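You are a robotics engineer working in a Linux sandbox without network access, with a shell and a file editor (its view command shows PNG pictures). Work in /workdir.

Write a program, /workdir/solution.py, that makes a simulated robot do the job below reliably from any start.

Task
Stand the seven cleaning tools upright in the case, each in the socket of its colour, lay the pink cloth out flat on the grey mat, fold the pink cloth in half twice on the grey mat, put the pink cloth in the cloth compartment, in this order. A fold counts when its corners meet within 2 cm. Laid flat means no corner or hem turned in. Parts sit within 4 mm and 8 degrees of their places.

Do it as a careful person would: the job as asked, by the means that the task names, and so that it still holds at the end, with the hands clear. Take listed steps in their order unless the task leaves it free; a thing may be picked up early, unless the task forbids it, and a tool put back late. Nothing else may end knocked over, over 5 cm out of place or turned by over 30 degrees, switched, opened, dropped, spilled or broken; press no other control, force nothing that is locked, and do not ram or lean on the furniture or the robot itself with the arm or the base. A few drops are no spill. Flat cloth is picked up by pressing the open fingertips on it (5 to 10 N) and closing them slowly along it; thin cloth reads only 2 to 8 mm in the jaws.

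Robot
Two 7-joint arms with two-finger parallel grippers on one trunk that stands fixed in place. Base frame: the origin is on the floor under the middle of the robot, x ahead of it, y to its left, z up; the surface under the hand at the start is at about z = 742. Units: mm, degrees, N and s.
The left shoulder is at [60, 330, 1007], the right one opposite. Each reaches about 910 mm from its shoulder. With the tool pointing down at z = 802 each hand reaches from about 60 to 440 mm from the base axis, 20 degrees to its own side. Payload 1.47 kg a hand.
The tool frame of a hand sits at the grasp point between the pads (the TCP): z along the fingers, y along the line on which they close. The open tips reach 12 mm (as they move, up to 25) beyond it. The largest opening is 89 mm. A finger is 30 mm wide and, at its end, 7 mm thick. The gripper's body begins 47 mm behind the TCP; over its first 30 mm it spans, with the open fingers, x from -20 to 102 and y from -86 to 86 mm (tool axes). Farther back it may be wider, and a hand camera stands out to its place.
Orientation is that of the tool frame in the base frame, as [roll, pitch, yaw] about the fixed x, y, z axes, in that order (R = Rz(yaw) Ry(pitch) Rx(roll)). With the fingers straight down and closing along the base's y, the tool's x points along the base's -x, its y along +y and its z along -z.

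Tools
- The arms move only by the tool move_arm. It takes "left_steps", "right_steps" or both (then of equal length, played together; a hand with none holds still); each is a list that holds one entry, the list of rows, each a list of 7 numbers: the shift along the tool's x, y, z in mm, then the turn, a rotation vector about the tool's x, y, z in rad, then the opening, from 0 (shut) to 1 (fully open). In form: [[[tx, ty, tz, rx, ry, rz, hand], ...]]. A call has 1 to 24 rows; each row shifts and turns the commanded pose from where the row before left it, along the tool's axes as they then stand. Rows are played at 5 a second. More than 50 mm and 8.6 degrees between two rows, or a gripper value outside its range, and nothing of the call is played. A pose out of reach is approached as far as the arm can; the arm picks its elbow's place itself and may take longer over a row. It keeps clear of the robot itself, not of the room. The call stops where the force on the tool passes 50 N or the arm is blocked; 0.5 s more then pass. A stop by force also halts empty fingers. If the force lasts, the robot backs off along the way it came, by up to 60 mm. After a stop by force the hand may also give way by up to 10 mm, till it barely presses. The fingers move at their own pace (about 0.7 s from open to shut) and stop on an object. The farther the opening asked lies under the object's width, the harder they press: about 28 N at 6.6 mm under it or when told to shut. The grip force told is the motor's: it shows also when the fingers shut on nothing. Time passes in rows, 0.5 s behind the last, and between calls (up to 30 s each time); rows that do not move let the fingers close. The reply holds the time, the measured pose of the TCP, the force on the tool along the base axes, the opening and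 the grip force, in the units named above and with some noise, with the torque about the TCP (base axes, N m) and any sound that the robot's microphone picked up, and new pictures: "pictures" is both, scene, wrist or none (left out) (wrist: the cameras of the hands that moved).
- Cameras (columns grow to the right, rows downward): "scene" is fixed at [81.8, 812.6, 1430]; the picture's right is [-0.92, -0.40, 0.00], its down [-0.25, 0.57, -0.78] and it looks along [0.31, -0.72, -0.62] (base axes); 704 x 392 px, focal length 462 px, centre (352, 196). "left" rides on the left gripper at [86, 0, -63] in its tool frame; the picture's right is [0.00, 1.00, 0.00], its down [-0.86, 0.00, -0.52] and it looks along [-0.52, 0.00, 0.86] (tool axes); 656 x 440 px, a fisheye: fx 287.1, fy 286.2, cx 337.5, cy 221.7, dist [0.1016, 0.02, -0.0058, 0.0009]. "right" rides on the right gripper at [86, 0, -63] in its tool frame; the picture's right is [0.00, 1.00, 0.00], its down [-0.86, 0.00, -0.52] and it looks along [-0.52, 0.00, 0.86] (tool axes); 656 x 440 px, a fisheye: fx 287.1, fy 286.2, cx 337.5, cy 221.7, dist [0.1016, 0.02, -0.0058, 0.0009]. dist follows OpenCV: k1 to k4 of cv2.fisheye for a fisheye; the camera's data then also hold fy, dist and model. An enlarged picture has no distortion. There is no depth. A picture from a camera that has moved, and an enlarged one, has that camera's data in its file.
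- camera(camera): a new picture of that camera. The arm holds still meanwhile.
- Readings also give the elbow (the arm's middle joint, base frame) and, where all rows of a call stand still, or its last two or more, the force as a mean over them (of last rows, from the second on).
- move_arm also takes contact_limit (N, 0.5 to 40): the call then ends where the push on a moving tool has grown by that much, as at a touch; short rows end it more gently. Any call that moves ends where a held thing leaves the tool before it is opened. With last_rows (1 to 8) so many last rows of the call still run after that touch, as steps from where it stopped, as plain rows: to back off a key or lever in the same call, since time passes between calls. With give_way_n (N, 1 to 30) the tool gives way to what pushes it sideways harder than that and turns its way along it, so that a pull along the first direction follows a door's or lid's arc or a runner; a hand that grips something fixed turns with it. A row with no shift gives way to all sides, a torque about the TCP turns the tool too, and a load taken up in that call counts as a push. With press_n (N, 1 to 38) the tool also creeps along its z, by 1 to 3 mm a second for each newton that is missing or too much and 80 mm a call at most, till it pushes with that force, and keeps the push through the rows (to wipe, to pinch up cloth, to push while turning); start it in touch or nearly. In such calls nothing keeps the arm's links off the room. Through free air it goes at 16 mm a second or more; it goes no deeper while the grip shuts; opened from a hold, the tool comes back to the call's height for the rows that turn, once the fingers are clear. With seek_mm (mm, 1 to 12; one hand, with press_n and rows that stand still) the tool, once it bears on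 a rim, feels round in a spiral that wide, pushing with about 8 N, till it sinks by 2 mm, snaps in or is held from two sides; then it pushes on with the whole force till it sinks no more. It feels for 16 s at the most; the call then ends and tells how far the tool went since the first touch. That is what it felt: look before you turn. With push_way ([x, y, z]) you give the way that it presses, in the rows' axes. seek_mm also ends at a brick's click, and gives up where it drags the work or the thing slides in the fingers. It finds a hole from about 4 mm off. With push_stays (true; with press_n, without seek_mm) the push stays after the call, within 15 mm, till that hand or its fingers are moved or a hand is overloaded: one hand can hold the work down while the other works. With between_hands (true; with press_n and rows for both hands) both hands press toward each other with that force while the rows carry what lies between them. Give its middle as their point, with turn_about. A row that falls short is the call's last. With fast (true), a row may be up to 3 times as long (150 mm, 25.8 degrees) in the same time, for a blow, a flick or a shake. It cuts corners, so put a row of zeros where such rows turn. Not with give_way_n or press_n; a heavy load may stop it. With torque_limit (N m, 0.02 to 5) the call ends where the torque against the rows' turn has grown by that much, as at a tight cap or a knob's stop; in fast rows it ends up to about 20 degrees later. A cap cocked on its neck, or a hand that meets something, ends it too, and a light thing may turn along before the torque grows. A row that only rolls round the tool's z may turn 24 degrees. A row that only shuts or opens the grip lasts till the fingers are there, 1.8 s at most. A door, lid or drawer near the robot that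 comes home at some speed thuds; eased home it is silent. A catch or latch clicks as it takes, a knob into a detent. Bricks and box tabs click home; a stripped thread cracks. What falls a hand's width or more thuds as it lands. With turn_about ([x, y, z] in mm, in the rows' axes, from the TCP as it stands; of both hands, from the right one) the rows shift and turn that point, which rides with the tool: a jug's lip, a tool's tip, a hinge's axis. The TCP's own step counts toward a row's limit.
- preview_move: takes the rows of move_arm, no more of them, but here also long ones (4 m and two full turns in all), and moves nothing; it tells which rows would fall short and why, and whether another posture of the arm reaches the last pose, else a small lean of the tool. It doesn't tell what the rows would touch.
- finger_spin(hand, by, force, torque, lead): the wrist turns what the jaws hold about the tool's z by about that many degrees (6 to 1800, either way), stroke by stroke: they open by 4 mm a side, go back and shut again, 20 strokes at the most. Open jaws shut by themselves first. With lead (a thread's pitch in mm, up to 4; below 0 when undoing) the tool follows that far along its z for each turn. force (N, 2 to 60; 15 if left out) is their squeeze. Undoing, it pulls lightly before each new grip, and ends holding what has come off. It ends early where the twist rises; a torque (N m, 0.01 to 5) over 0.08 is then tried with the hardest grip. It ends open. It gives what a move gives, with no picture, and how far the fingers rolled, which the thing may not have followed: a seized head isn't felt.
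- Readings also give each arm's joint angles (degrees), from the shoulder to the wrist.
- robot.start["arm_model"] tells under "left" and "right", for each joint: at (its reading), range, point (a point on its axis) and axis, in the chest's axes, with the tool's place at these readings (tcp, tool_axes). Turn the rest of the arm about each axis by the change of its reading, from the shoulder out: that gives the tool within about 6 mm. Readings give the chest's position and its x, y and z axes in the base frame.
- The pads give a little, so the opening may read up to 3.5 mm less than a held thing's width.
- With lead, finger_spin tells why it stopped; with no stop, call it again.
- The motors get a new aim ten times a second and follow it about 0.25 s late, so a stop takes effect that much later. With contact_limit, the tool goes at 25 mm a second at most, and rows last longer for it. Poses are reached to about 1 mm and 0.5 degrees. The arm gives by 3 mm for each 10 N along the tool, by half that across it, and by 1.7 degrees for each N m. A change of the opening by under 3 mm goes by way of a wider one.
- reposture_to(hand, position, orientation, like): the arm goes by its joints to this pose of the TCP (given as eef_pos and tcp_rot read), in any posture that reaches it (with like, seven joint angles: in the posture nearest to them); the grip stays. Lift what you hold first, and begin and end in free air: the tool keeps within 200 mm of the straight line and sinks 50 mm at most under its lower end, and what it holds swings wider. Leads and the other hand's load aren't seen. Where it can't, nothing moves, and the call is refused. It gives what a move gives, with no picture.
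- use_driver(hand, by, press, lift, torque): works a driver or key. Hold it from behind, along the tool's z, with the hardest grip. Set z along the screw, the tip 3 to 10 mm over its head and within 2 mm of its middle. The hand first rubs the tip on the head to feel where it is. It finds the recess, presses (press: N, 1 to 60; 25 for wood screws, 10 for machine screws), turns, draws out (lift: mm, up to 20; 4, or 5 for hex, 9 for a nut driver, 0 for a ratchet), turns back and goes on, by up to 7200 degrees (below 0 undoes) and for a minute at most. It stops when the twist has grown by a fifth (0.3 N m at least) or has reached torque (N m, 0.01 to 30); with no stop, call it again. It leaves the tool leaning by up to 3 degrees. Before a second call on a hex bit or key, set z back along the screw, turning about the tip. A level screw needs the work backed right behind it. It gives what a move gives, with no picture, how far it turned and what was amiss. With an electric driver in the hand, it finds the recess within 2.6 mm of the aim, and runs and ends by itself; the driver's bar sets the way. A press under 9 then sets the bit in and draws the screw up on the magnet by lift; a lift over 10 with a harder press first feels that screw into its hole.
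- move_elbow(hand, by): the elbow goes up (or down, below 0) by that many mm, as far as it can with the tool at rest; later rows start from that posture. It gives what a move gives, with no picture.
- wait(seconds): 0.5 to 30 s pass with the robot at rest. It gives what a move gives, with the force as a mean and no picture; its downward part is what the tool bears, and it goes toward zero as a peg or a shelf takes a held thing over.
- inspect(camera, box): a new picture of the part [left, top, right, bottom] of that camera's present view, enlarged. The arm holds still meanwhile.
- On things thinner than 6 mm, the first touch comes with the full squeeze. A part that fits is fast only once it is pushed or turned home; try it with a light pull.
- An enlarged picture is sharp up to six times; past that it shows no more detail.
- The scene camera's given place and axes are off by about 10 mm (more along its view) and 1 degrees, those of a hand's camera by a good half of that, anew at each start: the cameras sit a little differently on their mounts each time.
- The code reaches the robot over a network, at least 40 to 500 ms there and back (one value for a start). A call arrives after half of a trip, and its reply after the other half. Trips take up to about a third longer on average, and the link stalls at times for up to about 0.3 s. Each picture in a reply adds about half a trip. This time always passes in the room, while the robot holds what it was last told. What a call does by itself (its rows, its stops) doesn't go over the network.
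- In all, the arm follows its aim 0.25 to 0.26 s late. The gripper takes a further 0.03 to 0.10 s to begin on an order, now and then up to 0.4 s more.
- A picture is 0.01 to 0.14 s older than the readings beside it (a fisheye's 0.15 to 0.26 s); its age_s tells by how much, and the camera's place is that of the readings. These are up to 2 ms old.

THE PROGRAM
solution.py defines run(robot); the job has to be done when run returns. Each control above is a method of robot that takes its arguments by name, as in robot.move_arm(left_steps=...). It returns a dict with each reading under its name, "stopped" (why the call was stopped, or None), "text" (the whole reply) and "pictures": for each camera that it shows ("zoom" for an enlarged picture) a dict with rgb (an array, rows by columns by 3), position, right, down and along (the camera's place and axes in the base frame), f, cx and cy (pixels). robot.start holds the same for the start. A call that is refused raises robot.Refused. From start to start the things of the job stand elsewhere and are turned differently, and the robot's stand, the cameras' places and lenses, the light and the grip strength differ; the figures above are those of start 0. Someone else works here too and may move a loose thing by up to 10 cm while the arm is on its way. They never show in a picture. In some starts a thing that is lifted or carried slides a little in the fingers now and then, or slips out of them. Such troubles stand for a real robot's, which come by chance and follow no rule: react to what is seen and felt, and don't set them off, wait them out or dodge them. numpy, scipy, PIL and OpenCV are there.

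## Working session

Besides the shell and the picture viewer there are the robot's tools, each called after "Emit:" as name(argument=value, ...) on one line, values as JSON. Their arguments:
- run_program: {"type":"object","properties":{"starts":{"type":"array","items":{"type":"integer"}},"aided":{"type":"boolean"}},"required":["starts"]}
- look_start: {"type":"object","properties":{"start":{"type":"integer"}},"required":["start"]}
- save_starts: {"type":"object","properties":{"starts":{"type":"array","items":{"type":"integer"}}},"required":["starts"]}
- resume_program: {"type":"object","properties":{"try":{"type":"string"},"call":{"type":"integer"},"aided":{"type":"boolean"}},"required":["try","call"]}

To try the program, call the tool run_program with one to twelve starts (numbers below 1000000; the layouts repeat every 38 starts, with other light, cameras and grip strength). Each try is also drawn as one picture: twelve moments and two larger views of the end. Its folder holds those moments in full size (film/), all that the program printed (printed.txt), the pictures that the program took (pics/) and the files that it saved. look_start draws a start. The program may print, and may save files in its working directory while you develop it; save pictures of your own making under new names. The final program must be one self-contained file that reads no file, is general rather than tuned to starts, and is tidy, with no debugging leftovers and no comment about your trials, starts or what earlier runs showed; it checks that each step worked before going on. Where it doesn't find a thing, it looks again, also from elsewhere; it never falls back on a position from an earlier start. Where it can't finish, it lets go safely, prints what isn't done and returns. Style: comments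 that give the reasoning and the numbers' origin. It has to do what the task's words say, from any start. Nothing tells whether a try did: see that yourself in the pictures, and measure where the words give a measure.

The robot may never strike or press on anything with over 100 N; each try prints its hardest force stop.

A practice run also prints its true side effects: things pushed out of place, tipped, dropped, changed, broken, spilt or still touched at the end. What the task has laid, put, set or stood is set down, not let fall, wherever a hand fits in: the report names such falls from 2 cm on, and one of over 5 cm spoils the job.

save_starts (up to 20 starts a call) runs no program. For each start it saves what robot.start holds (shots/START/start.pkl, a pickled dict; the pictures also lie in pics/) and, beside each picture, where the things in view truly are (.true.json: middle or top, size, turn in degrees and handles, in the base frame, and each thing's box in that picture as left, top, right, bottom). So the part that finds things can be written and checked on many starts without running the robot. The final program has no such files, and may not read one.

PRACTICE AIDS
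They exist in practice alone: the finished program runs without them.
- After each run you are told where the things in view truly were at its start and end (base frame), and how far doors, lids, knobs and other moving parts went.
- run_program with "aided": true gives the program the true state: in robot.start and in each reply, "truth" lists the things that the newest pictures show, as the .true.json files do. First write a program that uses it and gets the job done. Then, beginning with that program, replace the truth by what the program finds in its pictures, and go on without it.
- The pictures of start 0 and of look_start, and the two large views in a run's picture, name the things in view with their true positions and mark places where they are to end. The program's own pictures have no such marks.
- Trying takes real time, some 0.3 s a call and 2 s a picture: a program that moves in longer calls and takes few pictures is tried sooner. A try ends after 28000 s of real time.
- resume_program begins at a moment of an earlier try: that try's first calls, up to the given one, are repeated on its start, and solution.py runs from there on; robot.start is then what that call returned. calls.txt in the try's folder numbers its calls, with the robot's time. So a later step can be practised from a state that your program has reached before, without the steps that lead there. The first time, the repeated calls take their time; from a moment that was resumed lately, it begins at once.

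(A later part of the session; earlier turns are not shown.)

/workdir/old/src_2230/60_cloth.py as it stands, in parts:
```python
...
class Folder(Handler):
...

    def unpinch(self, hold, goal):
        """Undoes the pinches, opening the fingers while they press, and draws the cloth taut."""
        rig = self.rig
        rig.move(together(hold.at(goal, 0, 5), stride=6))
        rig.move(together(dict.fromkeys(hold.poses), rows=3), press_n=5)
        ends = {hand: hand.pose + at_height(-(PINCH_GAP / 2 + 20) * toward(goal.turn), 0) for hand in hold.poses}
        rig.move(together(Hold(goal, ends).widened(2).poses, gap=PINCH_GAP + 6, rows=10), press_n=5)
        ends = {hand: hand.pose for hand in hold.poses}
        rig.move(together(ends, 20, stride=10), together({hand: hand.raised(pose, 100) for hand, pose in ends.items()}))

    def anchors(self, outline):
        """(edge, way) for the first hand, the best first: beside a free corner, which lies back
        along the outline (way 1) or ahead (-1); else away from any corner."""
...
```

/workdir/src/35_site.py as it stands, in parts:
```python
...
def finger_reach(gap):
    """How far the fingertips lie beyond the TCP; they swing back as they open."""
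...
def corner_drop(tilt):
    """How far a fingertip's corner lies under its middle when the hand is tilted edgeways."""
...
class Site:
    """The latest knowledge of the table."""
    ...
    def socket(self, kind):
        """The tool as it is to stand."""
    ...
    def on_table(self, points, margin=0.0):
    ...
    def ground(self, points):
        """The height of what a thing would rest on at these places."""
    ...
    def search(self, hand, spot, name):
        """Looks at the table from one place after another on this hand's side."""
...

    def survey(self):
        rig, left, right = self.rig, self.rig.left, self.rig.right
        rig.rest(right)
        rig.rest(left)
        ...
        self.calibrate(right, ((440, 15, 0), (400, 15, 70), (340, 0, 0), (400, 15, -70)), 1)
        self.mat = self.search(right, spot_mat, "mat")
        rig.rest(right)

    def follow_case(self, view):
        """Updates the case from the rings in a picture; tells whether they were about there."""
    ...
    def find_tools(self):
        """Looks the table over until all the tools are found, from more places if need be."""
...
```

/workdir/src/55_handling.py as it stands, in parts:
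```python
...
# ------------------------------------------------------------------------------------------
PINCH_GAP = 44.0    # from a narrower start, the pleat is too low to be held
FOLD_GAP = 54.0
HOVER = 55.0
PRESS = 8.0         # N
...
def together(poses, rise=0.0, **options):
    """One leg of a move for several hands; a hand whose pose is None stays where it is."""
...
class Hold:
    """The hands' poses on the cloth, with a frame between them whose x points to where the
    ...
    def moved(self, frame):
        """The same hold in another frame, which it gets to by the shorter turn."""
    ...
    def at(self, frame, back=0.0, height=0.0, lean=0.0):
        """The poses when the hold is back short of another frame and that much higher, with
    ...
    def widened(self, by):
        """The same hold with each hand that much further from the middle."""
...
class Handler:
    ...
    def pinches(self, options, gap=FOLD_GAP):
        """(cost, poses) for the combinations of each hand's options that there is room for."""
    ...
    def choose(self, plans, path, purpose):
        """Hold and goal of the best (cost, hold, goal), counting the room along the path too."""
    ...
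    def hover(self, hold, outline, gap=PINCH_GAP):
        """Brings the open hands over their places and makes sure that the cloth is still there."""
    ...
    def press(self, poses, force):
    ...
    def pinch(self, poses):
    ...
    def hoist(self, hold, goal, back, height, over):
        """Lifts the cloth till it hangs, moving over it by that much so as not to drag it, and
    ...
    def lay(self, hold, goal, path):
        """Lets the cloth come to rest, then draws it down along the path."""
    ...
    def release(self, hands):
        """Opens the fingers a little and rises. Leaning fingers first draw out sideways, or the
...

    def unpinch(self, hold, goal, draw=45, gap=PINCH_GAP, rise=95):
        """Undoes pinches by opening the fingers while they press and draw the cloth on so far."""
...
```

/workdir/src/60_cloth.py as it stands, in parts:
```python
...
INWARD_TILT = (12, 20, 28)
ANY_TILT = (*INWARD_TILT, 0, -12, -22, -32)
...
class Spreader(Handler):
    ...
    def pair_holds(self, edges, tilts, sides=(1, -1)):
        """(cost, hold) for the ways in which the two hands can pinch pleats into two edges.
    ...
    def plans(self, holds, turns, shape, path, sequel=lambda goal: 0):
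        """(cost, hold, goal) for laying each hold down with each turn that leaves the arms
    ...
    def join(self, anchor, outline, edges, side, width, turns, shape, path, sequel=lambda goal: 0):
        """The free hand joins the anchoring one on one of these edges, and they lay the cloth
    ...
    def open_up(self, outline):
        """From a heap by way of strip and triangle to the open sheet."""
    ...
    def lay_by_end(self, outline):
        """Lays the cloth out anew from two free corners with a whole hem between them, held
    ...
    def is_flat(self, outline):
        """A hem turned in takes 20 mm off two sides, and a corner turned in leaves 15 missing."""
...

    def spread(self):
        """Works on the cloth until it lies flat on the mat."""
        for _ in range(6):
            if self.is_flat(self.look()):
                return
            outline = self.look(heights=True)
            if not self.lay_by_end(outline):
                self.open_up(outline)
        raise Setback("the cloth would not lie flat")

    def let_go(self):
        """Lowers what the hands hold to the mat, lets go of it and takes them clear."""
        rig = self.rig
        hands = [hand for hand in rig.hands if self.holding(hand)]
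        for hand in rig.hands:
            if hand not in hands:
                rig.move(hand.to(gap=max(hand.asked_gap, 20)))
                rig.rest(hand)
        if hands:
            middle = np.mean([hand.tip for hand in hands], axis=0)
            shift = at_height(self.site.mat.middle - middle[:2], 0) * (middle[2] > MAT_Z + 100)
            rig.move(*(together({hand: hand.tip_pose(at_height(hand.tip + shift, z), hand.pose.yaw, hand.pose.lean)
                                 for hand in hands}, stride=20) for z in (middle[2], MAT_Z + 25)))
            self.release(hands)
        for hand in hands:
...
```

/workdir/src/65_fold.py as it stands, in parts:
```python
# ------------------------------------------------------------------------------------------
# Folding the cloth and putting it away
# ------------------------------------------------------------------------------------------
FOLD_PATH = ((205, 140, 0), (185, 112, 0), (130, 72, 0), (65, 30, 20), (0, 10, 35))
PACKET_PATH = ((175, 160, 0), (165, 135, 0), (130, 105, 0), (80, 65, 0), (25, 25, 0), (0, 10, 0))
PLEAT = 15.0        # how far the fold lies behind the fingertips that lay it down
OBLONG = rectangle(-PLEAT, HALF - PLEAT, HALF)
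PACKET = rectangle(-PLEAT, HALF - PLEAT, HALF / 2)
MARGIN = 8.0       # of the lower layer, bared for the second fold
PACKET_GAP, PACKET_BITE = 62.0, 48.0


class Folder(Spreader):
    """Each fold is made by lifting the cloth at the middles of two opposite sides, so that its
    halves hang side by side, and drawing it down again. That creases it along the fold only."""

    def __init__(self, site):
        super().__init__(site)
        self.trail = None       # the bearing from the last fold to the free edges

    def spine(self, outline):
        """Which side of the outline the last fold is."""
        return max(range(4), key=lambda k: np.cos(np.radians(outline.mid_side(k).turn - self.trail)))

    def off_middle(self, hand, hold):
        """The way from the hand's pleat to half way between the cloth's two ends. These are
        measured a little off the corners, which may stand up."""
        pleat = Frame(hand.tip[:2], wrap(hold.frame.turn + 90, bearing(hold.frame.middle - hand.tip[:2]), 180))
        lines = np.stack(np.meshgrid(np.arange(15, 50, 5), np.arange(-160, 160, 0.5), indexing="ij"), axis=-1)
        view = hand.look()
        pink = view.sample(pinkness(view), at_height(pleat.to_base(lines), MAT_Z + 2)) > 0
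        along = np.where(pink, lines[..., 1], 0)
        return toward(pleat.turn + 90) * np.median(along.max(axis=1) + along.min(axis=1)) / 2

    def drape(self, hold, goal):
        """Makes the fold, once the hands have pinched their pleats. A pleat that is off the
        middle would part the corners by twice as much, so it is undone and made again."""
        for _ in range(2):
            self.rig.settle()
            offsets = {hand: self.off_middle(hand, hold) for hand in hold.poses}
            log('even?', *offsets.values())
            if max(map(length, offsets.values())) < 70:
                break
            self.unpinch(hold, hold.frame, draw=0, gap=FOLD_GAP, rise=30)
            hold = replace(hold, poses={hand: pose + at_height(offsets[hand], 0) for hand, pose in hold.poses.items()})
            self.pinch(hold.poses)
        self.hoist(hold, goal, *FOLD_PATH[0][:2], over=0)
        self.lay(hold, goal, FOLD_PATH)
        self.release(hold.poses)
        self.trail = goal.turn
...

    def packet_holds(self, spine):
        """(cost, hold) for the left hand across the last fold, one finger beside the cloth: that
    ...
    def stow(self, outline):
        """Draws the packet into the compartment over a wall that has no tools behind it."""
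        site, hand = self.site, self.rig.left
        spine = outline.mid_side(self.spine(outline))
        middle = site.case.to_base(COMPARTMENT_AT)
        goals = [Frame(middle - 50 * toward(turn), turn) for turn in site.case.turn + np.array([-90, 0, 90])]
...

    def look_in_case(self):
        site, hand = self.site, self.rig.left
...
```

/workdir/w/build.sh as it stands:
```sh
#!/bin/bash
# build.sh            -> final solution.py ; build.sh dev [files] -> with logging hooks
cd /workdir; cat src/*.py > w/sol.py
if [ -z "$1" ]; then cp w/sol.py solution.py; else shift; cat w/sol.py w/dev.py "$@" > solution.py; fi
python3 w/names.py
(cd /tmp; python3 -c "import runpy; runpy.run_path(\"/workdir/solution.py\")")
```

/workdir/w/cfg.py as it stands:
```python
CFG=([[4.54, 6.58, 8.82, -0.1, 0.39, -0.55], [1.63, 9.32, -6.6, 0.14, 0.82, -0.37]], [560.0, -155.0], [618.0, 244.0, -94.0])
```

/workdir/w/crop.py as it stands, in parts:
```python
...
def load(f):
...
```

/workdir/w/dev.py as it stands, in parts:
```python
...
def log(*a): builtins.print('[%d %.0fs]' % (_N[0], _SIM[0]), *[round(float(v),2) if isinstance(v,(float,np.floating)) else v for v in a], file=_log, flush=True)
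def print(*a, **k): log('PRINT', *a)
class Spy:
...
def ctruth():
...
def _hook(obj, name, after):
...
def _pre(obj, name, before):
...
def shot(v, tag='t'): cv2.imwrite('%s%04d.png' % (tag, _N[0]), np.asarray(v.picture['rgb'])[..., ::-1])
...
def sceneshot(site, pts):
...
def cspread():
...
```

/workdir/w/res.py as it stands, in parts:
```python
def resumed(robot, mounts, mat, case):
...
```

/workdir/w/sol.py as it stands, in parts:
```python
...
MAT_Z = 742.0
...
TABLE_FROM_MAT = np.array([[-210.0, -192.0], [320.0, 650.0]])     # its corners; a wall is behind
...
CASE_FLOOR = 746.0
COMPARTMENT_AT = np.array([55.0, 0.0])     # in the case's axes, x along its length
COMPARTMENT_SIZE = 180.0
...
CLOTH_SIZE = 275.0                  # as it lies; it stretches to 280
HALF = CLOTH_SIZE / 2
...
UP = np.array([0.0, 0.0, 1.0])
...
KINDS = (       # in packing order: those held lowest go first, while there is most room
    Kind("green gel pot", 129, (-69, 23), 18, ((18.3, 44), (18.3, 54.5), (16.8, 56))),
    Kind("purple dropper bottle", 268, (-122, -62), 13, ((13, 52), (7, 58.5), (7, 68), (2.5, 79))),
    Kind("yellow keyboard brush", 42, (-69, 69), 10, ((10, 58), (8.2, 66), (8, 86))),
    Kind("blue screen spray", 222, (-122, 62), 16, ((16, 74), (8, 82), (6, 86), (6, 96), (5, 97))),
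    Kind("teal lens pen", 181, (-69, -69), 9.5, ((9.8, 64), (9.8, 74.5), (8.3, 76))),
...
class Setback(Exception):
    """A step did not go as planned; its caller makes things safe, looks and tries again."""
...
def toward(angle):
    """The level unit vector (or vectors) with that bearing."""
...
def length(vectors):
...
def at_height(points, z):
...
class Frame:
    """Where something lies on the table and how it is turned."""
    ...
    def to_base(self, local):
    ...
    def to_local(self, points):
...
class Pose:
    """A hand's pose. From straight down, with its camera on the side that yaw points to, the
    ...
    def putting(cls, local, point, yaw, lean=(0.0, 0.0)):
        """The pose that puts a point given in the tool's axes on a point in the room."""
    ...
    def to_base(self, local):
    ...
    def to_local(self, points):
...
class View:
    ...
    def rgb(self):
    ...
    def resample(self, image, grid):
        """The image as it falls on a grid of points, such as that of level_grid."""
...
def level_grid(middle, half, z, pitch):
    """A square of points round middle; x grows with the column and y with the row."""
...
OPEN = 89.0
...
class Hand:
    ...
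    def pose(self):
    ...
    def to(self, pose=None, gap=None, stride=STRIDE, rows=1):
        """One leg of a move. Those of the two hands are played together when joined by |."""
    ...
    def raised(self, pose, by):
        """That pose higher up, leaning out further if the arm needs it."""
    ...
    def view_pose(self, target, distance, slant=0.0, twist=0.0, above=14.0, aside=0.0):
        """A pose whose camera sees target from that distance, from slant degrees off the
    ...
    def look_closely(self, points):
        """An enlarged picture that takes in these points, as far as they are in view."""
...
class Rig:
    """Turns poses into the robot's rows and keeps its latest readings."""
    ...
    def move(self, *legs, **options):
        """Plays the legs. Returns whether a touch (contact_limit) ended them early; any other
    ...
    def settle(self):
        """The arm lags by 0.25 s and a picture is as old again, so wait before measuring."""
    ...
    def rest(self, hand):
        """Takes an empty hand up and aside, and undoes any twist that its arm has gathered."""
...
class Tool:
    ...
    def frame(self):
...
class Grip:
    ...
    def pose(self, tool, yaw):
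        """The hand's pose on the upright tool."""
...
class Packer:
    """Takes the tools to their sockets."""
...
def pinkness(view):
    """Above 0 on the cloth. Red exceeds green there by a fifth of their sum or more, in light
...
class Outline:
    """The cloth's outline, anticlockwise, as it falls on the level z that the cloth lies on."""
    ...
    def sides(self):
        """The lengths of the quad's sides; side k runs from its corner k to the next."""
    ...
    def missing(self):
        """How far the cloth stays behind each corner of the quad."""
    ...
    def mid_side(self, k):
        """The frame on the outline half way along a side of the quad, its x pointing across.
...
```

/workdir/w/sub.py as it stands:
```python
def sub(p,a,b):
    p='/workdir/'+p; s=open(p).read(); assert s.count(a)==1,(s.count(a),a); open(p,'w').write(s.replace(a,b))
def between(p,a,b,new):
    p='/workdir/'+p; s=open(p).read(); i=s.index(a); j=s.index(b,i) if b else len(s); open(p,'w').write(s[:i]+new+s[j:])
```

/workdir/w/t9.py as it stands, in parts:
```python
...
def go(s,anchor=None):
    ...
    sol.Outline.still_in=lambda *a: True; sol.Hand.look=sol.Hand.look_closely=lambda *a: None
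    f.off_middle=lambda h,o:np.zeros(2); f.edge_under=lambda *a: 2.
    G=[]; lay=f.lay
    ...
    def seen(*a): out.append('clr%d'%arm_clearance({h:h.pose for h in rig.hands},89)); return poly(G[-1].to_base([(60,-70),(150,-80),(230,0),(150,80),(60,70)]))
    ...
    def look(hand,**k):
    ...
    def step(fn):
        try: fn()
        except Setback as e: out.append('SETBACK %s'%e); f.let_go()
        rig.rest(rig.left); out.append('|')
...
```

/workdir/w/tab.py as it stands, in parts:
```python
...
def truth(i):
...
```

View /workdir/w/a.png

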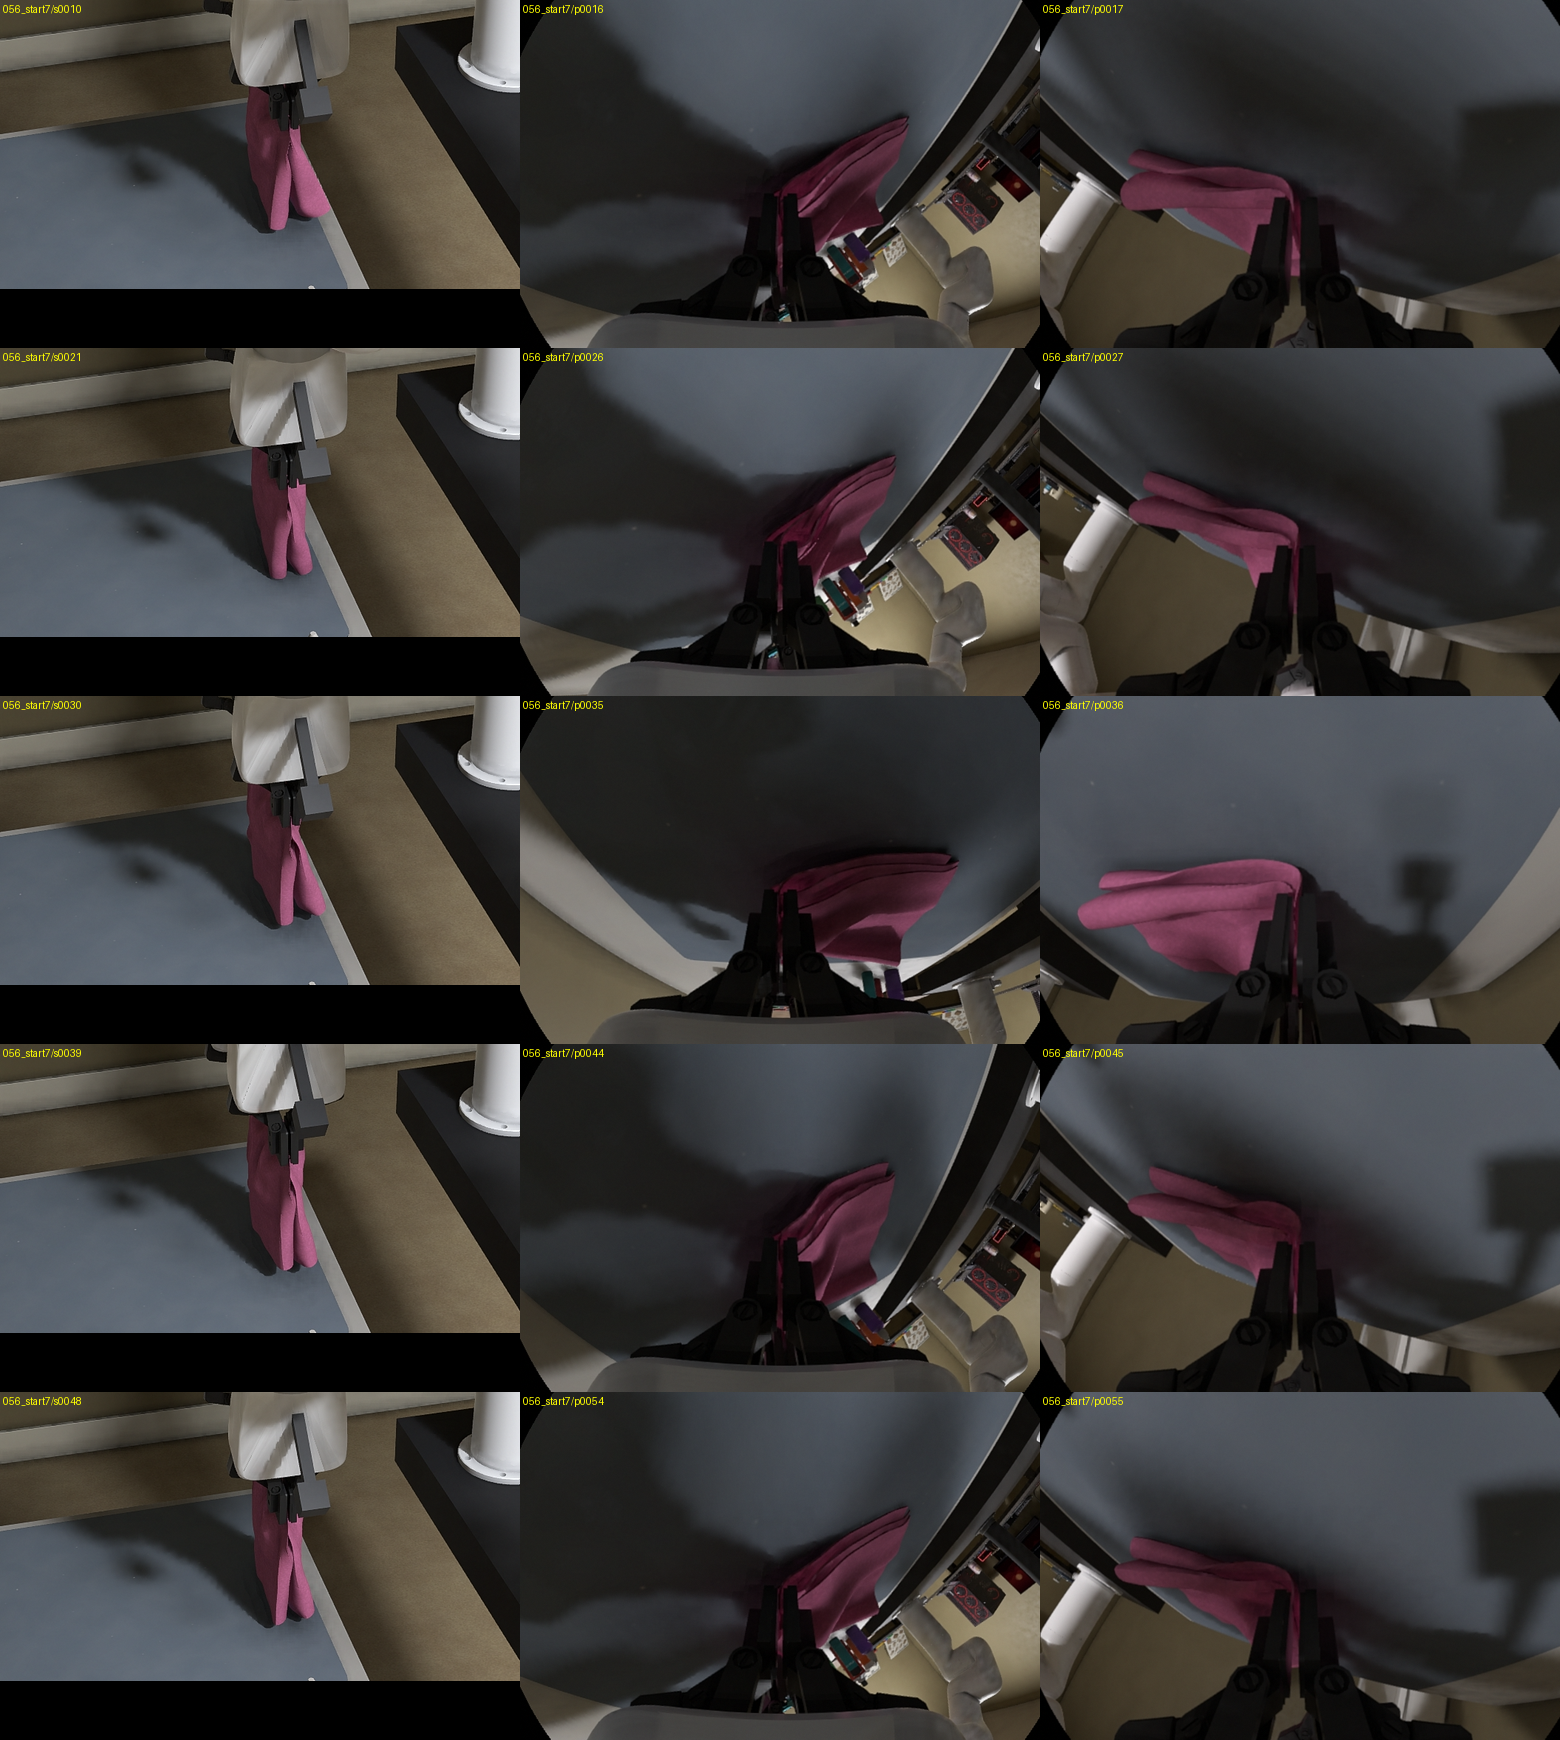

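```bash
cd /workdir && cp -r src old/src_2340 && cd w && python3 - <<'EOF'
from sub import *
between('src/65_fold.py','MARGIN = 8.0','    def packet_holds','''PACKET_GAP, PACKET_BITE = 62.0, 48.0


class Folder(Spreader):
    """Each fold is made by lifting the cloth at the middles of two opposite sides, so that its
    halves hang side by side, and drawing it down again. That creases it along the fold only."""

    def __init__(self, site):
        super().__init__(site)
        self.trails = []        # for each fold made so far, the bearing from it to the free edges

    def is_folded(self, outline, times):
        """Corners that are 20 mm apart would make a side 10 mm longer or leave as much missing."""
        nominal = np.array([HALF, HALF, CLOTH_SIZE / times, CLOTH_SIZE / times])
        log('folded?', times, outline.sides, outline.missing)
        return (len(self.trails) >= times and np.all(np.abs(np.sort(outline.sides) - nominal) < 20)
                and outline.missing.max() < 14)

    def spine(self, outline, fold):
        """Which side of the outline the first (0) or the second fold (1) is."""
        return max(range(4), key=lambda k: np.cos(np.radians(outline.mid_side(k).turn - self.trails[fold])))

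    def plan_fold(self, plans, layers):
        """Hold and goal for a fold. The lower half takes the longer way from the fingers to the
        mat, by 3.5 mm for each layer, so the pleats are made half that far off the middle."""
        hold, goal = self.choose(plans, FOLD_PATH, "fold the cloth")
        log('fold', layers, hold.frame.turn, goal.turn, [length(p.lean) for p in hold.poses.values()])
        return hold.moved(Frame(hold.frame.to_base((1.75 * layers, 0)), hold.frame.turn)), goal

    def drape(self, hold, goal):
        self.hoist(hold, goal, *FOLD_PATH[0][:2], over=0)
        self.lay(hold, goal, FOLD_PATH)
        self.release(hold.poses)

    def fold_once(self, outline):
        """The folded cloth is laid down turned, such that the arms can get at its long sides."""
        def next_cost(goal):
            edges = Frame(goal.to_base((-PLEAT, 0)), goal.turn), Frame(goal.to_base((HALF - PLEAT, 0)), goal.turn + 180)
            return 2 * min((cost for cost, _ in self.pair_holds(edges, INWARD_TILT)), default=np.inf)

        holds = [option for k in (0, 1) for option in self.pair_holds((outline.mid_side(k), outline.mid_side(k + 2)), ANY_TILT)]
        turns = [turn + quarter for turn in range(20, 71, 10) for quarter in range(0, 360, 90)]
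        hold, goal = self.plan_fold(self.plans(holds, turns, OBLONG, FOLD_PATH, next_cost), 1)
        self.pinch(self.hover(hold, outline))
        self.drape(hold, goal)
        self.trails, self.known_corners = [goal.turn], goal.to_base(OBLONG[1:3])

    def bare_strip(self, hand, hems):
        """How far inward of that side the cloth begins under the hand's fingers, and how wide
        its lower layer lies bare there. The upper hem shows on it as a dark line."""
        inward, along = np.arange(-15, 45, 0.25), FOLD_GAP / 2 + np.arange(8)
        grid = at_height(hems.to_base(np.stack(np.meshgrid(inward, np.r_[-along, along]), axis=-1)), MAT_Z + 1)
        self.rig.settle()
        view = hand.look_closely(grid)
        light = view.resample(view.rgb.sum(axis=2), grid) * (view.resample(pinkness(view), grid) > 0)
        lit = light > np.maximum(0.75 * maximum_filter1d(light, 24), 0.6 * np.median(light[:, -80:], axis=1)[:, None])
        edges = np.argmax(lit, axis=1)
        lines = np.argmax(~lit & (inward > inward[edges, None]), axis=1)
        widths = np.maximum(inward[lines] - inward[edges], 0)
        return np.median(inward[edges].reshape(2, -1), axis=1).max(), np.median(widths.reshape(2, -1), axis=1).min()

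    def bare_lower_hem(self, hand, pose, hems):
        """Fingers take along only the layer that they touch, so they have to stand on the lower
        one. Draws the upper one back till there is room for that, and returns the pose there."""
        rig, inward = self.rig, at_height(toward(hems.turn), 0)
        for draws in range(4):
            edge, width = self.bare_strip(hand, hems)
            log('bare', edge, width)
            if width >= 3 or draws == 3:
                return pose + edge * inward
            self.press({hand: pose + (edge + 18) * inward}, 4)
            rig.move(hand.to(hand.pose + 11 * inward, stride=3), press_n=4)
            rig.move(hand.to(hand.pose + 20 * UP, stride=10), hand.to(pose + HOVER * UP))

    def fold_again(self, outline):
        def next_cost(goal):
            return min((cost for cost, _ in self.packet_holds(Frame(goal.to_base((-PLEAT, 0)), goal.turn))), default=np.inf)

        spine, hems = (outline.mid_side(self.spine(outline, 0) + k) for k in (0, 2))
        # At the hems the fingers stand only 2.5 mm within the edge.
        holds = self.pair_holds((spine, Frame(hems.to_base((-3.5, 0)), hems.turn)), INWARD_TILT)
        hold, goal = self.plan_fold(self.plans(holds, range(0, 360, 15), PACKET, FOLD_PATH, next_cost), 2)
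        poses = self.hover(hold, outline, FOLD_GAP)
        hand = min(poses, key=lambda hand: length(poses[hand].tcp[:2] - hems.middle))
        poses[hand] = self.bare_lower_hem(hand, poses[hand], hems)
        self.pinch(poses)
        self.drape(replace(hold, poses=poses), goal)
        self.trails[1:] = [goal.turn]
        self.known_corners = [goal.to_base((HALF - PLEAT, hold.frame.to_local(hems.middle)[1]))]

''')
sub('src/65_fold.py','outline.mid_side(self.spine(outline))\n        middle','outline.mid_side(self.spine(outline, 1))\n        middle')
between('src/65_fold.py','    def look_in_case',None,'''    def is_stowed(self):
        site, hand = self.site, self.rig.left
        middle = at_height(site.case.to_base(COMPARTMENT_AT), CASE_FLOOR)
        self.rig.move(hand.to(hand.view_pose(middle, 330, above=18), OPEN))
        self.rig.settle()
        outline = Outline.seen(hand.look_closely(level_grid(middle, 130, CASE_FLOOR, 130)), middle, 160, CASE_FLOOR + 5)
        log('stowed?', outline.sides, outline.missing, np.abs(site.case.to_local(outline.points) - COMPARTMENT_AT).max(axis=0))
        return outline is not None and np.abs(site.case.to_local(outline.points) - COMPARTMENT_AT).max() < COMPARTMENT_SIZE / 2 + 5

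    def step(self):
        """Looks at the cloth and does what comes next. Tells whether that has finished the job.
        A fold that has come out badly is spread out again."""
        try:
            outline = self.look()
            if self.is_folded(outline, 2):
                self.stow(outline)
                return self.is_stowed()
            if self.is_folded(outline, 1):
                self.fold_again(outline)
            elif self.is_flat(outline):
                self.fold_once(outline)
            else:
                self.trails = []
                self.spread()
        except Astray:
            self.trails = []
            self.fetch()
        return False


''')
between('src/60_cloth.py','    def spread(self)','    def let_go','''    def spread(self):
        outline = self.look(heights=True)
        if not self.lay_by_end(outline):
            self.open_up(outline)

    def fetch(self):
        """Brings the cloth from wherever it lies to the middle of the mat."""
        site, rig = self.site, self.rig
        rig.rest(rig.right)
        outline = site.search(rig.left, lambda view: Outline.seen(view, site.mat.to_base(TABLE_FROM_MAT.mean(axis=0)), 480), "cloth")
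        middle = outline.points.mean(axis=0)
        places = (middle + np.array([0.0, 0.4, 0.8])[:, None, None] * (outline.points[::150] - middle)).reshape(-1, 2)
        for place, hand in itertools.product(places[site.on_table(places, 30)], rig.hands):
            heading, point = hand.heading(place), at_height(place, site.ground(place))
            options = [(0, Pose.putting(finger_reach(PINCH_GAP) * UP, point + corner_drop(tilt) * UP, heading, tilt * toward(heading)))
                       for tilt in (*INWARD_TILT, -12, 40)]
            for _, poses in self.pinches({hand: options}):
                hold = Hold(Frame(place, heading), poses)
                self.pinch(self.hover(hold, outline))
                rig.move(together(hold.at(hold.frame, height=330), stride=25))
                return self.let_go()
        raise Setback("the cloth is out of reach")

''')
sub('src/55_handling.py','PINCH_GAP = 44.0 ','PINCH_GAP = 45.0 ')
sub('src/55_handling.py','FOLD_GAP = 54.0\n','FOLD_GAP = 54.0     # for two layers\n')
between('src/55_handling.py','    def unpinch',None,'''    def unpinch(self, hold, goal):
        """Undoes pinches by opening the fingers while they press and draw the cloth on as far."""
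        rig = self.rig
        rig.move(together(hold.at(goal, 0, 5), stride=6))
        rig.move(together(dict.fromkeys(hold.poses), rows=5), press_n=5)
        ends = {hand: hand.pose + at_height(-PINCH_GAP * toward(goal.turn), 0) for hand in hold.poses}
        rig.move(together(Hold(goal, ends).widened(2).poses, gap=PINCH_GAP, rows=10), press_n=5)
        ends = {hand: hand.pose for hand in hold.poses}
        rig.move(together(ends, 20, stride=10), together({hand: hand.raised(pose, 95) for hand, pose in ends.items()}))


''')
sub('src/35_site.py','''        self.mat = self.search(right, spot_mat, "mat")
        rig.rest(right)
''','''        self.mat = self.search(right, spot_mat, "mat")
        rig.rest(right)
        return True
''')
sub('src/35_site.py','''    def survey(self):
''','''    def survey(self):
        """Finds case and mat, and calibrates both cameras."""
''')
open('/workdir/src/70_run.py','w').write('''# ------------------------------------------------------------------------------------------
# The job
# ------------------------------------------------------------------------------------------
def run(robot):
    troubles = Setback, robot.Refused

    def make_safe(let_go):
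        for _ in range(3):
            try:
                return let_go()
            except troubles as trouble:
                print(f"While letting go: {trouble}")

    def persist(step, let_go, tries):
        """Repeats a step, each time from a new look, till it tells that its work is done."""
        for _ in range(tries):
            try:
                if step():
                    return True
            except troubles as trouble:
                print(f"Setback: {trouble}")
                make_safe(let_go)
        return False

    site = Site(Rig(robot))
    packer, folder = Packer(site), Folder(site)
    packed = persist(site.survey, packer.let_go, 3) and persist(packer.step, packer.let_go, 14)
    stowed = packed and persist(folder.step, folder.let_go, 24)
    # The cloth has been carried past the tools, so they get a last look.
    packed = persist(packer.step, packer.let_go, 4) if stowed else packed
    make_safe(packer.let_go)

    undone = [f"stand the {kind.name} in its socket" for kind in KINDS if not (packed or site.packed(kind))]
    if not stowed:
        undone += ["lay the cloth out flat and fold it", "fold it a second time", "put it in its compartment"][len(folder.trails):]
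    print("Not done: " + "; ".join(undone) if undone else "The kit is packed.")
''')
EOF
cat > hooks.py <<'EOF'
def keep(v,h,tag='p',**k):
    pickle.dump(dict(pic={k: x for k, x in v.picture.items() if k != 'rgb'}, png=cv2.imencode('.png', v.picture['rgb'])[1], position=v.position, axes=v.axes, white=v.white, tip=h.tip, yaw=h.pose.yaw, truth=ctruth(), **k), open(tag+'%04d.pkl' % _N[0], 'wb')); shot(v,tag)
_LAST=[None]
_hook(Hand,'look',lambda v,h:_LAST.__setitem__(0,v)); _hook(Hand,'look_closely',lambda v,h,p:_LAST.__setitem__(0,v))
_hook(Folder,'bare_strip',lambda r,s,h,f:(keep(_LAST[0],h,'e',frame=(f.middle,f.turn)),log('edge',f.to_local(ctruth()).round().astype(int).tolist())))
def rel(site,name,goal,hands=None):
    if hands:
        T=np.array([h.tip for h in hands]); sceneshot(site, np.r_[T+[100,100,30],T-[100,100,-30],at_height(T+[100,100,0],742),at_height(T-[100,100,0],742)])
    else: site.rig.robot.camera(camera='scene')
    C=ctruth(); log(name,'max',max(cspread()[0],default=0),np.c_[goal.to_local(C),C[:,2]-742].round().astype(int).tolist(),'top',TRUTH['pink cloth']['top_z']-742)
_pre(Handler,'lay',lambda s,hold,g,path:rel(s.site,'hang',g,list(hold.poses)))
_hook(Folder,'drape',lambda r,s,hold,g:rel(s.site,'FOLDED',g))
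_hook(Folder,'is_stowed',lambda r,s:log('STOWED',r,cspread(),(s.site.case.to_local(ctruth())-COMPARTMENT_AT).round().tolist()))
def tipshot(h): pass
def _limit(s,*a):
    if _SIM[0]>LIMIT: raise TimeoutError
_pre(Folder,'spread',_limit); _pre(Folder,'draw_out',_limit)
LIMIT=9999
EOF
cat > exp3.py <<'EOF'
Packer.step=lambda s: (s.site.tools or s.site.find_tools() or s.site.tools.update({k:s.site.socket(k) for k in KINDS if 0})) or True
_run=run
def run(robot):
    try: _run(Spy(robot))
    except TimeoutError: log('TIME')
    except Exception: log(traceback.format_exc())
LIMIT=330
EOF
cat > exp11.py <<'EOF'
def run(robot):
    site=resumed(robot,*CFG); f=Folder(site); rig=site.rig
    try:
        for i in range(3):
            if f.step(): break
    except Exception:
        log(traceback.format_exc())
EOF
sed -i 's/f.off_middle=lambda h,o:np.zeros(2); f.edge_under=lambda \*a: 2./f.bare_strip=lambda *a:(2.,2.)/' t9.py
cd .. && w/build.sh dev w/hooks.py w/exp3.py && cd w && nproc && (for s in 0 1 4 7 9 11 16 22; do python3 t9.py $s & done; wait) 2>&1 | cut -c1-330
```

```text
2
Traceback (most recent call last):
  File "/workdir/w/t9.py", line 29, in <module>
    for s in map(int,sys.argv[1:]): go(s)
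                                    ~~^^^
  File "/workdir/w/t9.py", line 26, in go
    step(lambda:f.fold_again(poly(G[-1].to_base(OBLONG))))
    ~~~~^^^^^^^^^^^^^^^^^^^^^^^^^^^^^^^^^^^^^^^^^^^^^^^^^^
  File "/workdir/w/t9.py", line 19, in step
    try: fn()
         ~~^^
  File "/workdir/w/t9.py", line 26, in <lambda>
    step(lambda:f.fold_again(poly(G[-1].to_base(OBLONG))))
                ~~~~~~~~~~~~^^^^^^^^^^^^^^^^^^^^^^^^^^^^^
  File "/workdir/w/sol.py", line 1971, in fold_again
    spine, hems = (outline.mid_side(self.spine(outline, 0) + k) for k in (0, 2))
    ^^^^^^^^^^^
  File "/workdir/w/sol.py", line 1971, in <genexpr>
    spine, hems = (outline.mid_side(self.spine(outline, 0) + k) for k in (0, 2))
                                    ~~~~~~~~~~^^^^^^^^^^^^
  File "/workdir/w/sol.py", line 1913, in spine
    return max(range(4), key=lambda k: np.cos(np.radians(outline.mid_side(k).turn - self.trails[fold])))
  File "/workdir/w/sol.py", line 1913, in <lambda>
    return max(range(4), key=lambda k: np.cos(np.radians(outline.mid_side(k).turn - self.trails[fold])))
                                                                                    ~~~~~~~~~~~^^^^^^
IndexError: list index out of range
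0 [ 410. -155.] anchor right 1 [415 -146] @[105 -185]/120 [12] clr181 @[175  0]/-180 [19, 19] clr98 @[-45  5]/0 [19, 19] | @[85 25]/-180 [19, 19] | fold 1 0 70 [12 12] @[-20 -50]/70 [37, 36] | fold 2 160 165 [20 12] @[80 10]/165 [31, 40] | stow 165 -88 [0] @[183 386]/-88 [0] | sim 280 cpu 17
9 [ 510. -155.] anchor right 1 [515 -25] @[85 -175]/120 [12] clr181 @[110  0]/-180 [27, 24] clr117 @[-65  0]/5 [19, 19] | @[75 10]/-180 [19, 19] | fold 1 0 70 [12 12] @[-20 -50]/70 [36, 36] | fold 2 160 180 [20 12] @[50 0]/-180 [32, 40] | stow 180 -165 [0] @[133 335]/-165 [0] | sim 279 cpu 17
7 [ 560. -155.] anchor right 1 [607 -22] @[35 -175]/120 [11] clr181 @[65 0]/-180 [27, 24] clr118 @[-70  0]/5 [19, 19] | @[50 0]/-180 [19, 19] | fold 1 180 240 [12 12] @[25 45]/-120 [20, 36] | fold 2 -210 -180 [12 20] @[20 25]/-180 [31, 40] | stow 180 -184 [0] @[104 341]/176 [0] | sim 279 cpu 18
11 [610.  45.] anchor right 1 [593 138] @[75 -190]/120 [0] clr162 @[65 0]/170 [26, 18] clr113 @[-85 -10]/0 [19, 19] | @[45 0]/-180 [19, 19] | fold 1 180 120 [12 12] @[15 -25]/120 [36, 12] | fold 2 210 180 [12 20] @[35 -10]/-180 [34, 28] | stow 180 -186 [0] @[185 323]/174 [5] | sim 276 cpu 18
1 [ 560. -105.] anchor right 1 [546 -45] @[80 -175]/120 [11] clr181 @[65 0]/170 [27, 21] clr111 @[-70  0]/5 [19, 19] | @[45 0]/-180 [19, 19] | fold 1 180 240 [12 12] @[25 45]/-120 [15, 36] | fold 2 -210 -180 [12 20] @[45 5]/-180 [30, 38] | stow 180 -107 [0] @[162 381]/-107 [0] | sim 275 cpu 18
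22 [ 610. -155.] anchor right 1 [567 -25] @[25 -170]/120 [11] clr122 @[45 0]/-180 [25, 23] clr82 @[-85 15]/0 [19, 19] | @[30 10]/-180 [19, 19] | fold 1 0 70 [12 12] @[-35 -85]/70 [37, 36] | fold 2 160 180 [20 12] @[-10 50]/-180 [30, 40] | stow 180 -78 [0] @[181 435]/-78 [5] | sim 286 cpu 18
4 [610. -55.] anchor right 1 [670 78] @[65 -175]/120 [21] clr84 @[65 0]/-170 [16, 26] clr126 @[-85 10]/0 [19, 19] | @[45 0]/-180 [19, 19] | fold 1 180 240 [12 12] @[15 25]/-120 [13, 36] | fold 2 -210 -180 [12 20] @[30 10]/-180 [28, 34] | stow 180 -46 [0] @[113 431]/-46 [0] | sim 282 cpu 19
```

```bash
cd /workdir/w && sed -i 's/except Setback as e: out/except (Setback,IndexError) as e: out/' t9.py && python3 t9.py 16 | cut -c1-400; cat t10.py; cat > t14.py <<'EOF'
from crop import *
import types
for s in sys.argv[1:]:
    v,d=load(s); v.white=d.get('white',1.0)
    F=Frame(*d['frame']) if 'frame' in d else Frame(d['tip'][:2]+0*toward(d['yaw']),d['yaw']+180)
    f=types.SimpleNamespace(rig=types.SimpleNamespace(settle=lambda:0)); h=types.SimpleNamespace(look_closely=lambda g:v)
    print(s[-22:],Folder.bare_strip(f,h,F))
EOF
python3 t14.py ../runs/048*/e*.pkl ../runs/054*/e0016.pkl ../runs/055*/e0046.pkl
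```

```text
16 [ 660. -255.] anchor right 1 [644 -234] @[-45 -185]/110 [12] clr122 @[-45 -185]/110 [12] clr164 @[-185 -185]/70 [11] clr135 SETBACK the second hand found no place on the cloth | NOEND | SETBACK there is no room to fold the cloth | SETBACK list index out of range | SETBACK list index out of range | sim 101 cpu 2
import sys; args=sys.argv[1:]; sys.argv=sys.argv[:1]
from t9 import *
def why(self,poses,gap=0):
    o=[]
    for hand,pose in poses.items():
        if not hand.reaches(pose): o.append(hand.name[0]+'reach')
        if abs(wrap(pose.yaw-hand.heading(pose.tcp)))>WRIST_TURN-14: o.append(hand.name[0]+'wrist')
        if self.site.clearance((pose+6*UP).to_base(hand_points(hand,gap)))<5: o.append(hand.name[0]+'room')
    if len(poses)>1 and arm_clearance(poses,gap)<=15: o.append('arms%d'%arm_clearance(poses,gap))
    return '+'.join(o) or 'ok'
ch=Handler.choose
def choose(self,plans,path,purpose):
    plans=list(plans)
    try: return ch(self,plans,path,purpose)
    except NoRoom:
        print('NOROOM',purpose,len(plans))
        for c,h,g in sorted(plans,key=lambda p:p[0])[:5]:
            o=[]
            for st in (path[0],*path[-2:]):
                try: o.append(why(self,h.at(g,*st)))
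                except Setback as e: o.append(str(e)[4:26])
            print('   %.1f turn %d'%(c,g.turn),[int(p.yaw) for p in h.moved(g).poses.values()],o)
        raise
Handler.choose=choose
pi=Handler.pinches
def pinches(self,options,*a):
    options={h:list(o) for h,o in options.items()}; r=list(pi(self,options,*a))
    if not r and len(options)>1 and sys._getframe(1).f_code.co_name=='join': print('NOPINCH',[(h.name,o[0][1].tcp.round()) for h,o in options.items()],[why(self,dict(zip(options,[p for _,p in c])),54) for c in itertools.product(*options.values())])
    return r
Handler.pinches=pinches
for s in map(int,args): go(s)
s/048_start7/e0069.pkl (np.float64(3.75), np.float64(0.0))
s/048_start7/e0072.pkl (np.float64(11.0), np.float64(0.0))
s/048_start7/e0075.pkl (np.float64(21.5), np.float64(0.0))
s/048_start7/e0078.pkl (np.float64(17.375), np.float64(0.375))
s/054_start7/e0016.pkl (np.float64(1.0), np.float64(0.0))
s/055_start7/e0046.pkl (np.float64(0.0), np.float64(12.5))
```

```bash
cd /workdir/w && python3 t10.py 16 | cut -c1-330 | head -30; python3 - <<'EOF'
from tab import truth
T=truth(16)
for k,v in T.items(): print(k,{a:b for a,b in v.items() if a in('centre','top','yaw','own_corners')})
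EOF
```

```text
NOPINCH [('right', array([ 610., -425.,  918.])), ('left', array([ 572., -258.,  768.]))] ['lreach', 'lreach', 'lreach', 'lreach', 'lreach', 'lreach', 'lreach', 'lreach+arms11', 'lreach+arms-16', 'lreach+arms-16', 'lreach+arms-26', 'lreach+arms-26', 'lreach+arms2', 'lreach+arms2']
NOROOM lay the cloth down 7
   10.7 turn 150 [59, -120] ['ok', 'lroom', 'lroom']
   11.3 turn 170 [79, -100] ['ok', 'ok', 'lroom']
   11.3 turn 160 [69, -110] ['ok', 'lroom', 'lroom']
   11.6 turn 180 [89, -90] ['ok', 'ok', 'lroom']
   11.7 turn 140 [49, -130] ['ok', 'ok', 'lroom']
NOROOM lay the cloth down 7
   10.6 turn 150 [59, -120] ['ok', 'lroom', 'lroom']
   11.2 turn 170 [79, -100] ['ok', 'ok', 'lroom']
   11.2 turn 160 [69, -110] ['ok', 'lroom', 'lroom']
   11.5 turn 180 [89, -90] ['ok', 'ok', 'lroom']
   11.6 turn 140 [49, -130] ['ok', 'ok', 'lroom']
NOPINCH [('right', array([ 625., -428.,  918.])), ('left', array([ 572., -258.,  768.]))] ['lreach', 'lreach', 'lreach', 'lreach', 'lreach', 'lreach', 'lreach', 'lreach', 'lreach', 'lreach', 'lreach+arms4', 'lreach+arms4', 'lreach+arms-10', 'lreach+arms-10']
NOROOM lay the cloth down 7
   10.4 turn 150 [60, -120] ['ok', 'lroom', 'lroom']
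   11.0 turn 160 [70, -110] ['ok', 'lroom', 'lroom']
   11.0 turn 170 [80, -100] ['ok', 'ok', 'lroom']
   11.3 turn 140 [50, -130] ['ok', 'ok', 'lroom']
   11.4 turn 180 [90, -90] ['ok', 'ok', 'lroom']
NOROOM lay the cloth down 7
   10.3 turn 150 [60, -120] ['ok', 'lroom', 'lroom']
   10.9 turn 160 [70, -110] ['ok', 'lroom', 'lroom']
   11.0 turn 170 [80, -100] ['ok', 'ok', 'lroom']
   11.3 turn 140 [50, -130] ['ok', 'ok', 'lroom']
   11.3 turn 180 [90, -90] ['ok', 'ok', 'lroom']
NOROOM lay the cloth down 7
   11.0 turn 150 [60, -120] ['ok', 'lroom', 'lroom']
   11.5 turn 170 [80, -100] ['ok', 'ok', 'lroom']
   11.5 turn 160 [70, -110] ['ok', 'lroom', 'lroom']
black kit case {'centre': [709.0, 109.0, 755.0], 'yaw': 101.0}
blue screen spray {'centre': [519.0, -80.0, 790.0], 'yaw': -90.0}
red air duster {'centre': [511.0, 335.0, 792.0], 'yaw': -143.0}
purple dropper bottle {'centre': [547.0, 26.0, 779.0], 'yaw': -122.0}
yellow keyboard brush {'centre': [517.0, 82.0, 783.0], 'yaw': -77.0}
green gel pot {'centre': [645.0, 350.0, 768.0], 'yaw': -175.0}
orange swab tube {'centre': [558.0, 207.0, 782.0], 'yaw': 16.0}
teal lens pen {'centre': [494.0, 1.0, 778.0], 'yaw': 67.0}
pink cloth {'centre': [659.0, -293.0, 764.0], 'own_corners': [[574.0, -268.0, 754.0], [629.0, -322.0, 743.0], [652.0, -365.0, 750.0], [685.0, -213.0, 743.0]]}
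grey mat {'top': [660.0, -255.0, 742.0], 'yaw': -90.0}
cloth compartment {'top': [699.0, 163.0, 746.0], 'yaw': 101.0}
```

Emit:
look_start(start=16)

```text
time_s: 0.0
left_eef_pos: [489.3, 213.7, 985.3]
left_tcp_rot: [180.0, 0.0, -179.9]
left_force: [0.6, -0.1, -0.4]
left_moment: [0.0, -0.04, 0.0]
left_finger_gap: 88.8
left_grasp_force: 0.0
left_joint angles: [103.7, -33.2, -74.7, 117.9, -33.2, 74.7, -138.4]
left_elbow: [146.1, 463.4, 1259.7]
right_eef_pos: [455.8, -252.9, 999.6]
right_tcp_rot: [-180.0, 0.0, 180.0]
right_force: [-0.3, 0.5, -0.3]
right_moment: [-0.02, 0.01, -0.01]
right_finger_gap: 88.8
right_grasp_force: 0.0
right_joint angles: [89.1, -38.7, -62.5, 123.9, -34.5, 78.7, -139.6]
right_elbow: [103.3, -493.0, 1249.1]
chest position: [0.0, -0.1, 1007.2]
chest axes: [[1.0, 0.0004, 0.0], [-0.0004, 1.0, 0.0], [0.0, 0.0, 1.0]]
pictures: runs/057_start16/pics/000_scene.png, runs/057_start16/pics/000_right.png, runs/057_start16/pics/000_left.png
```

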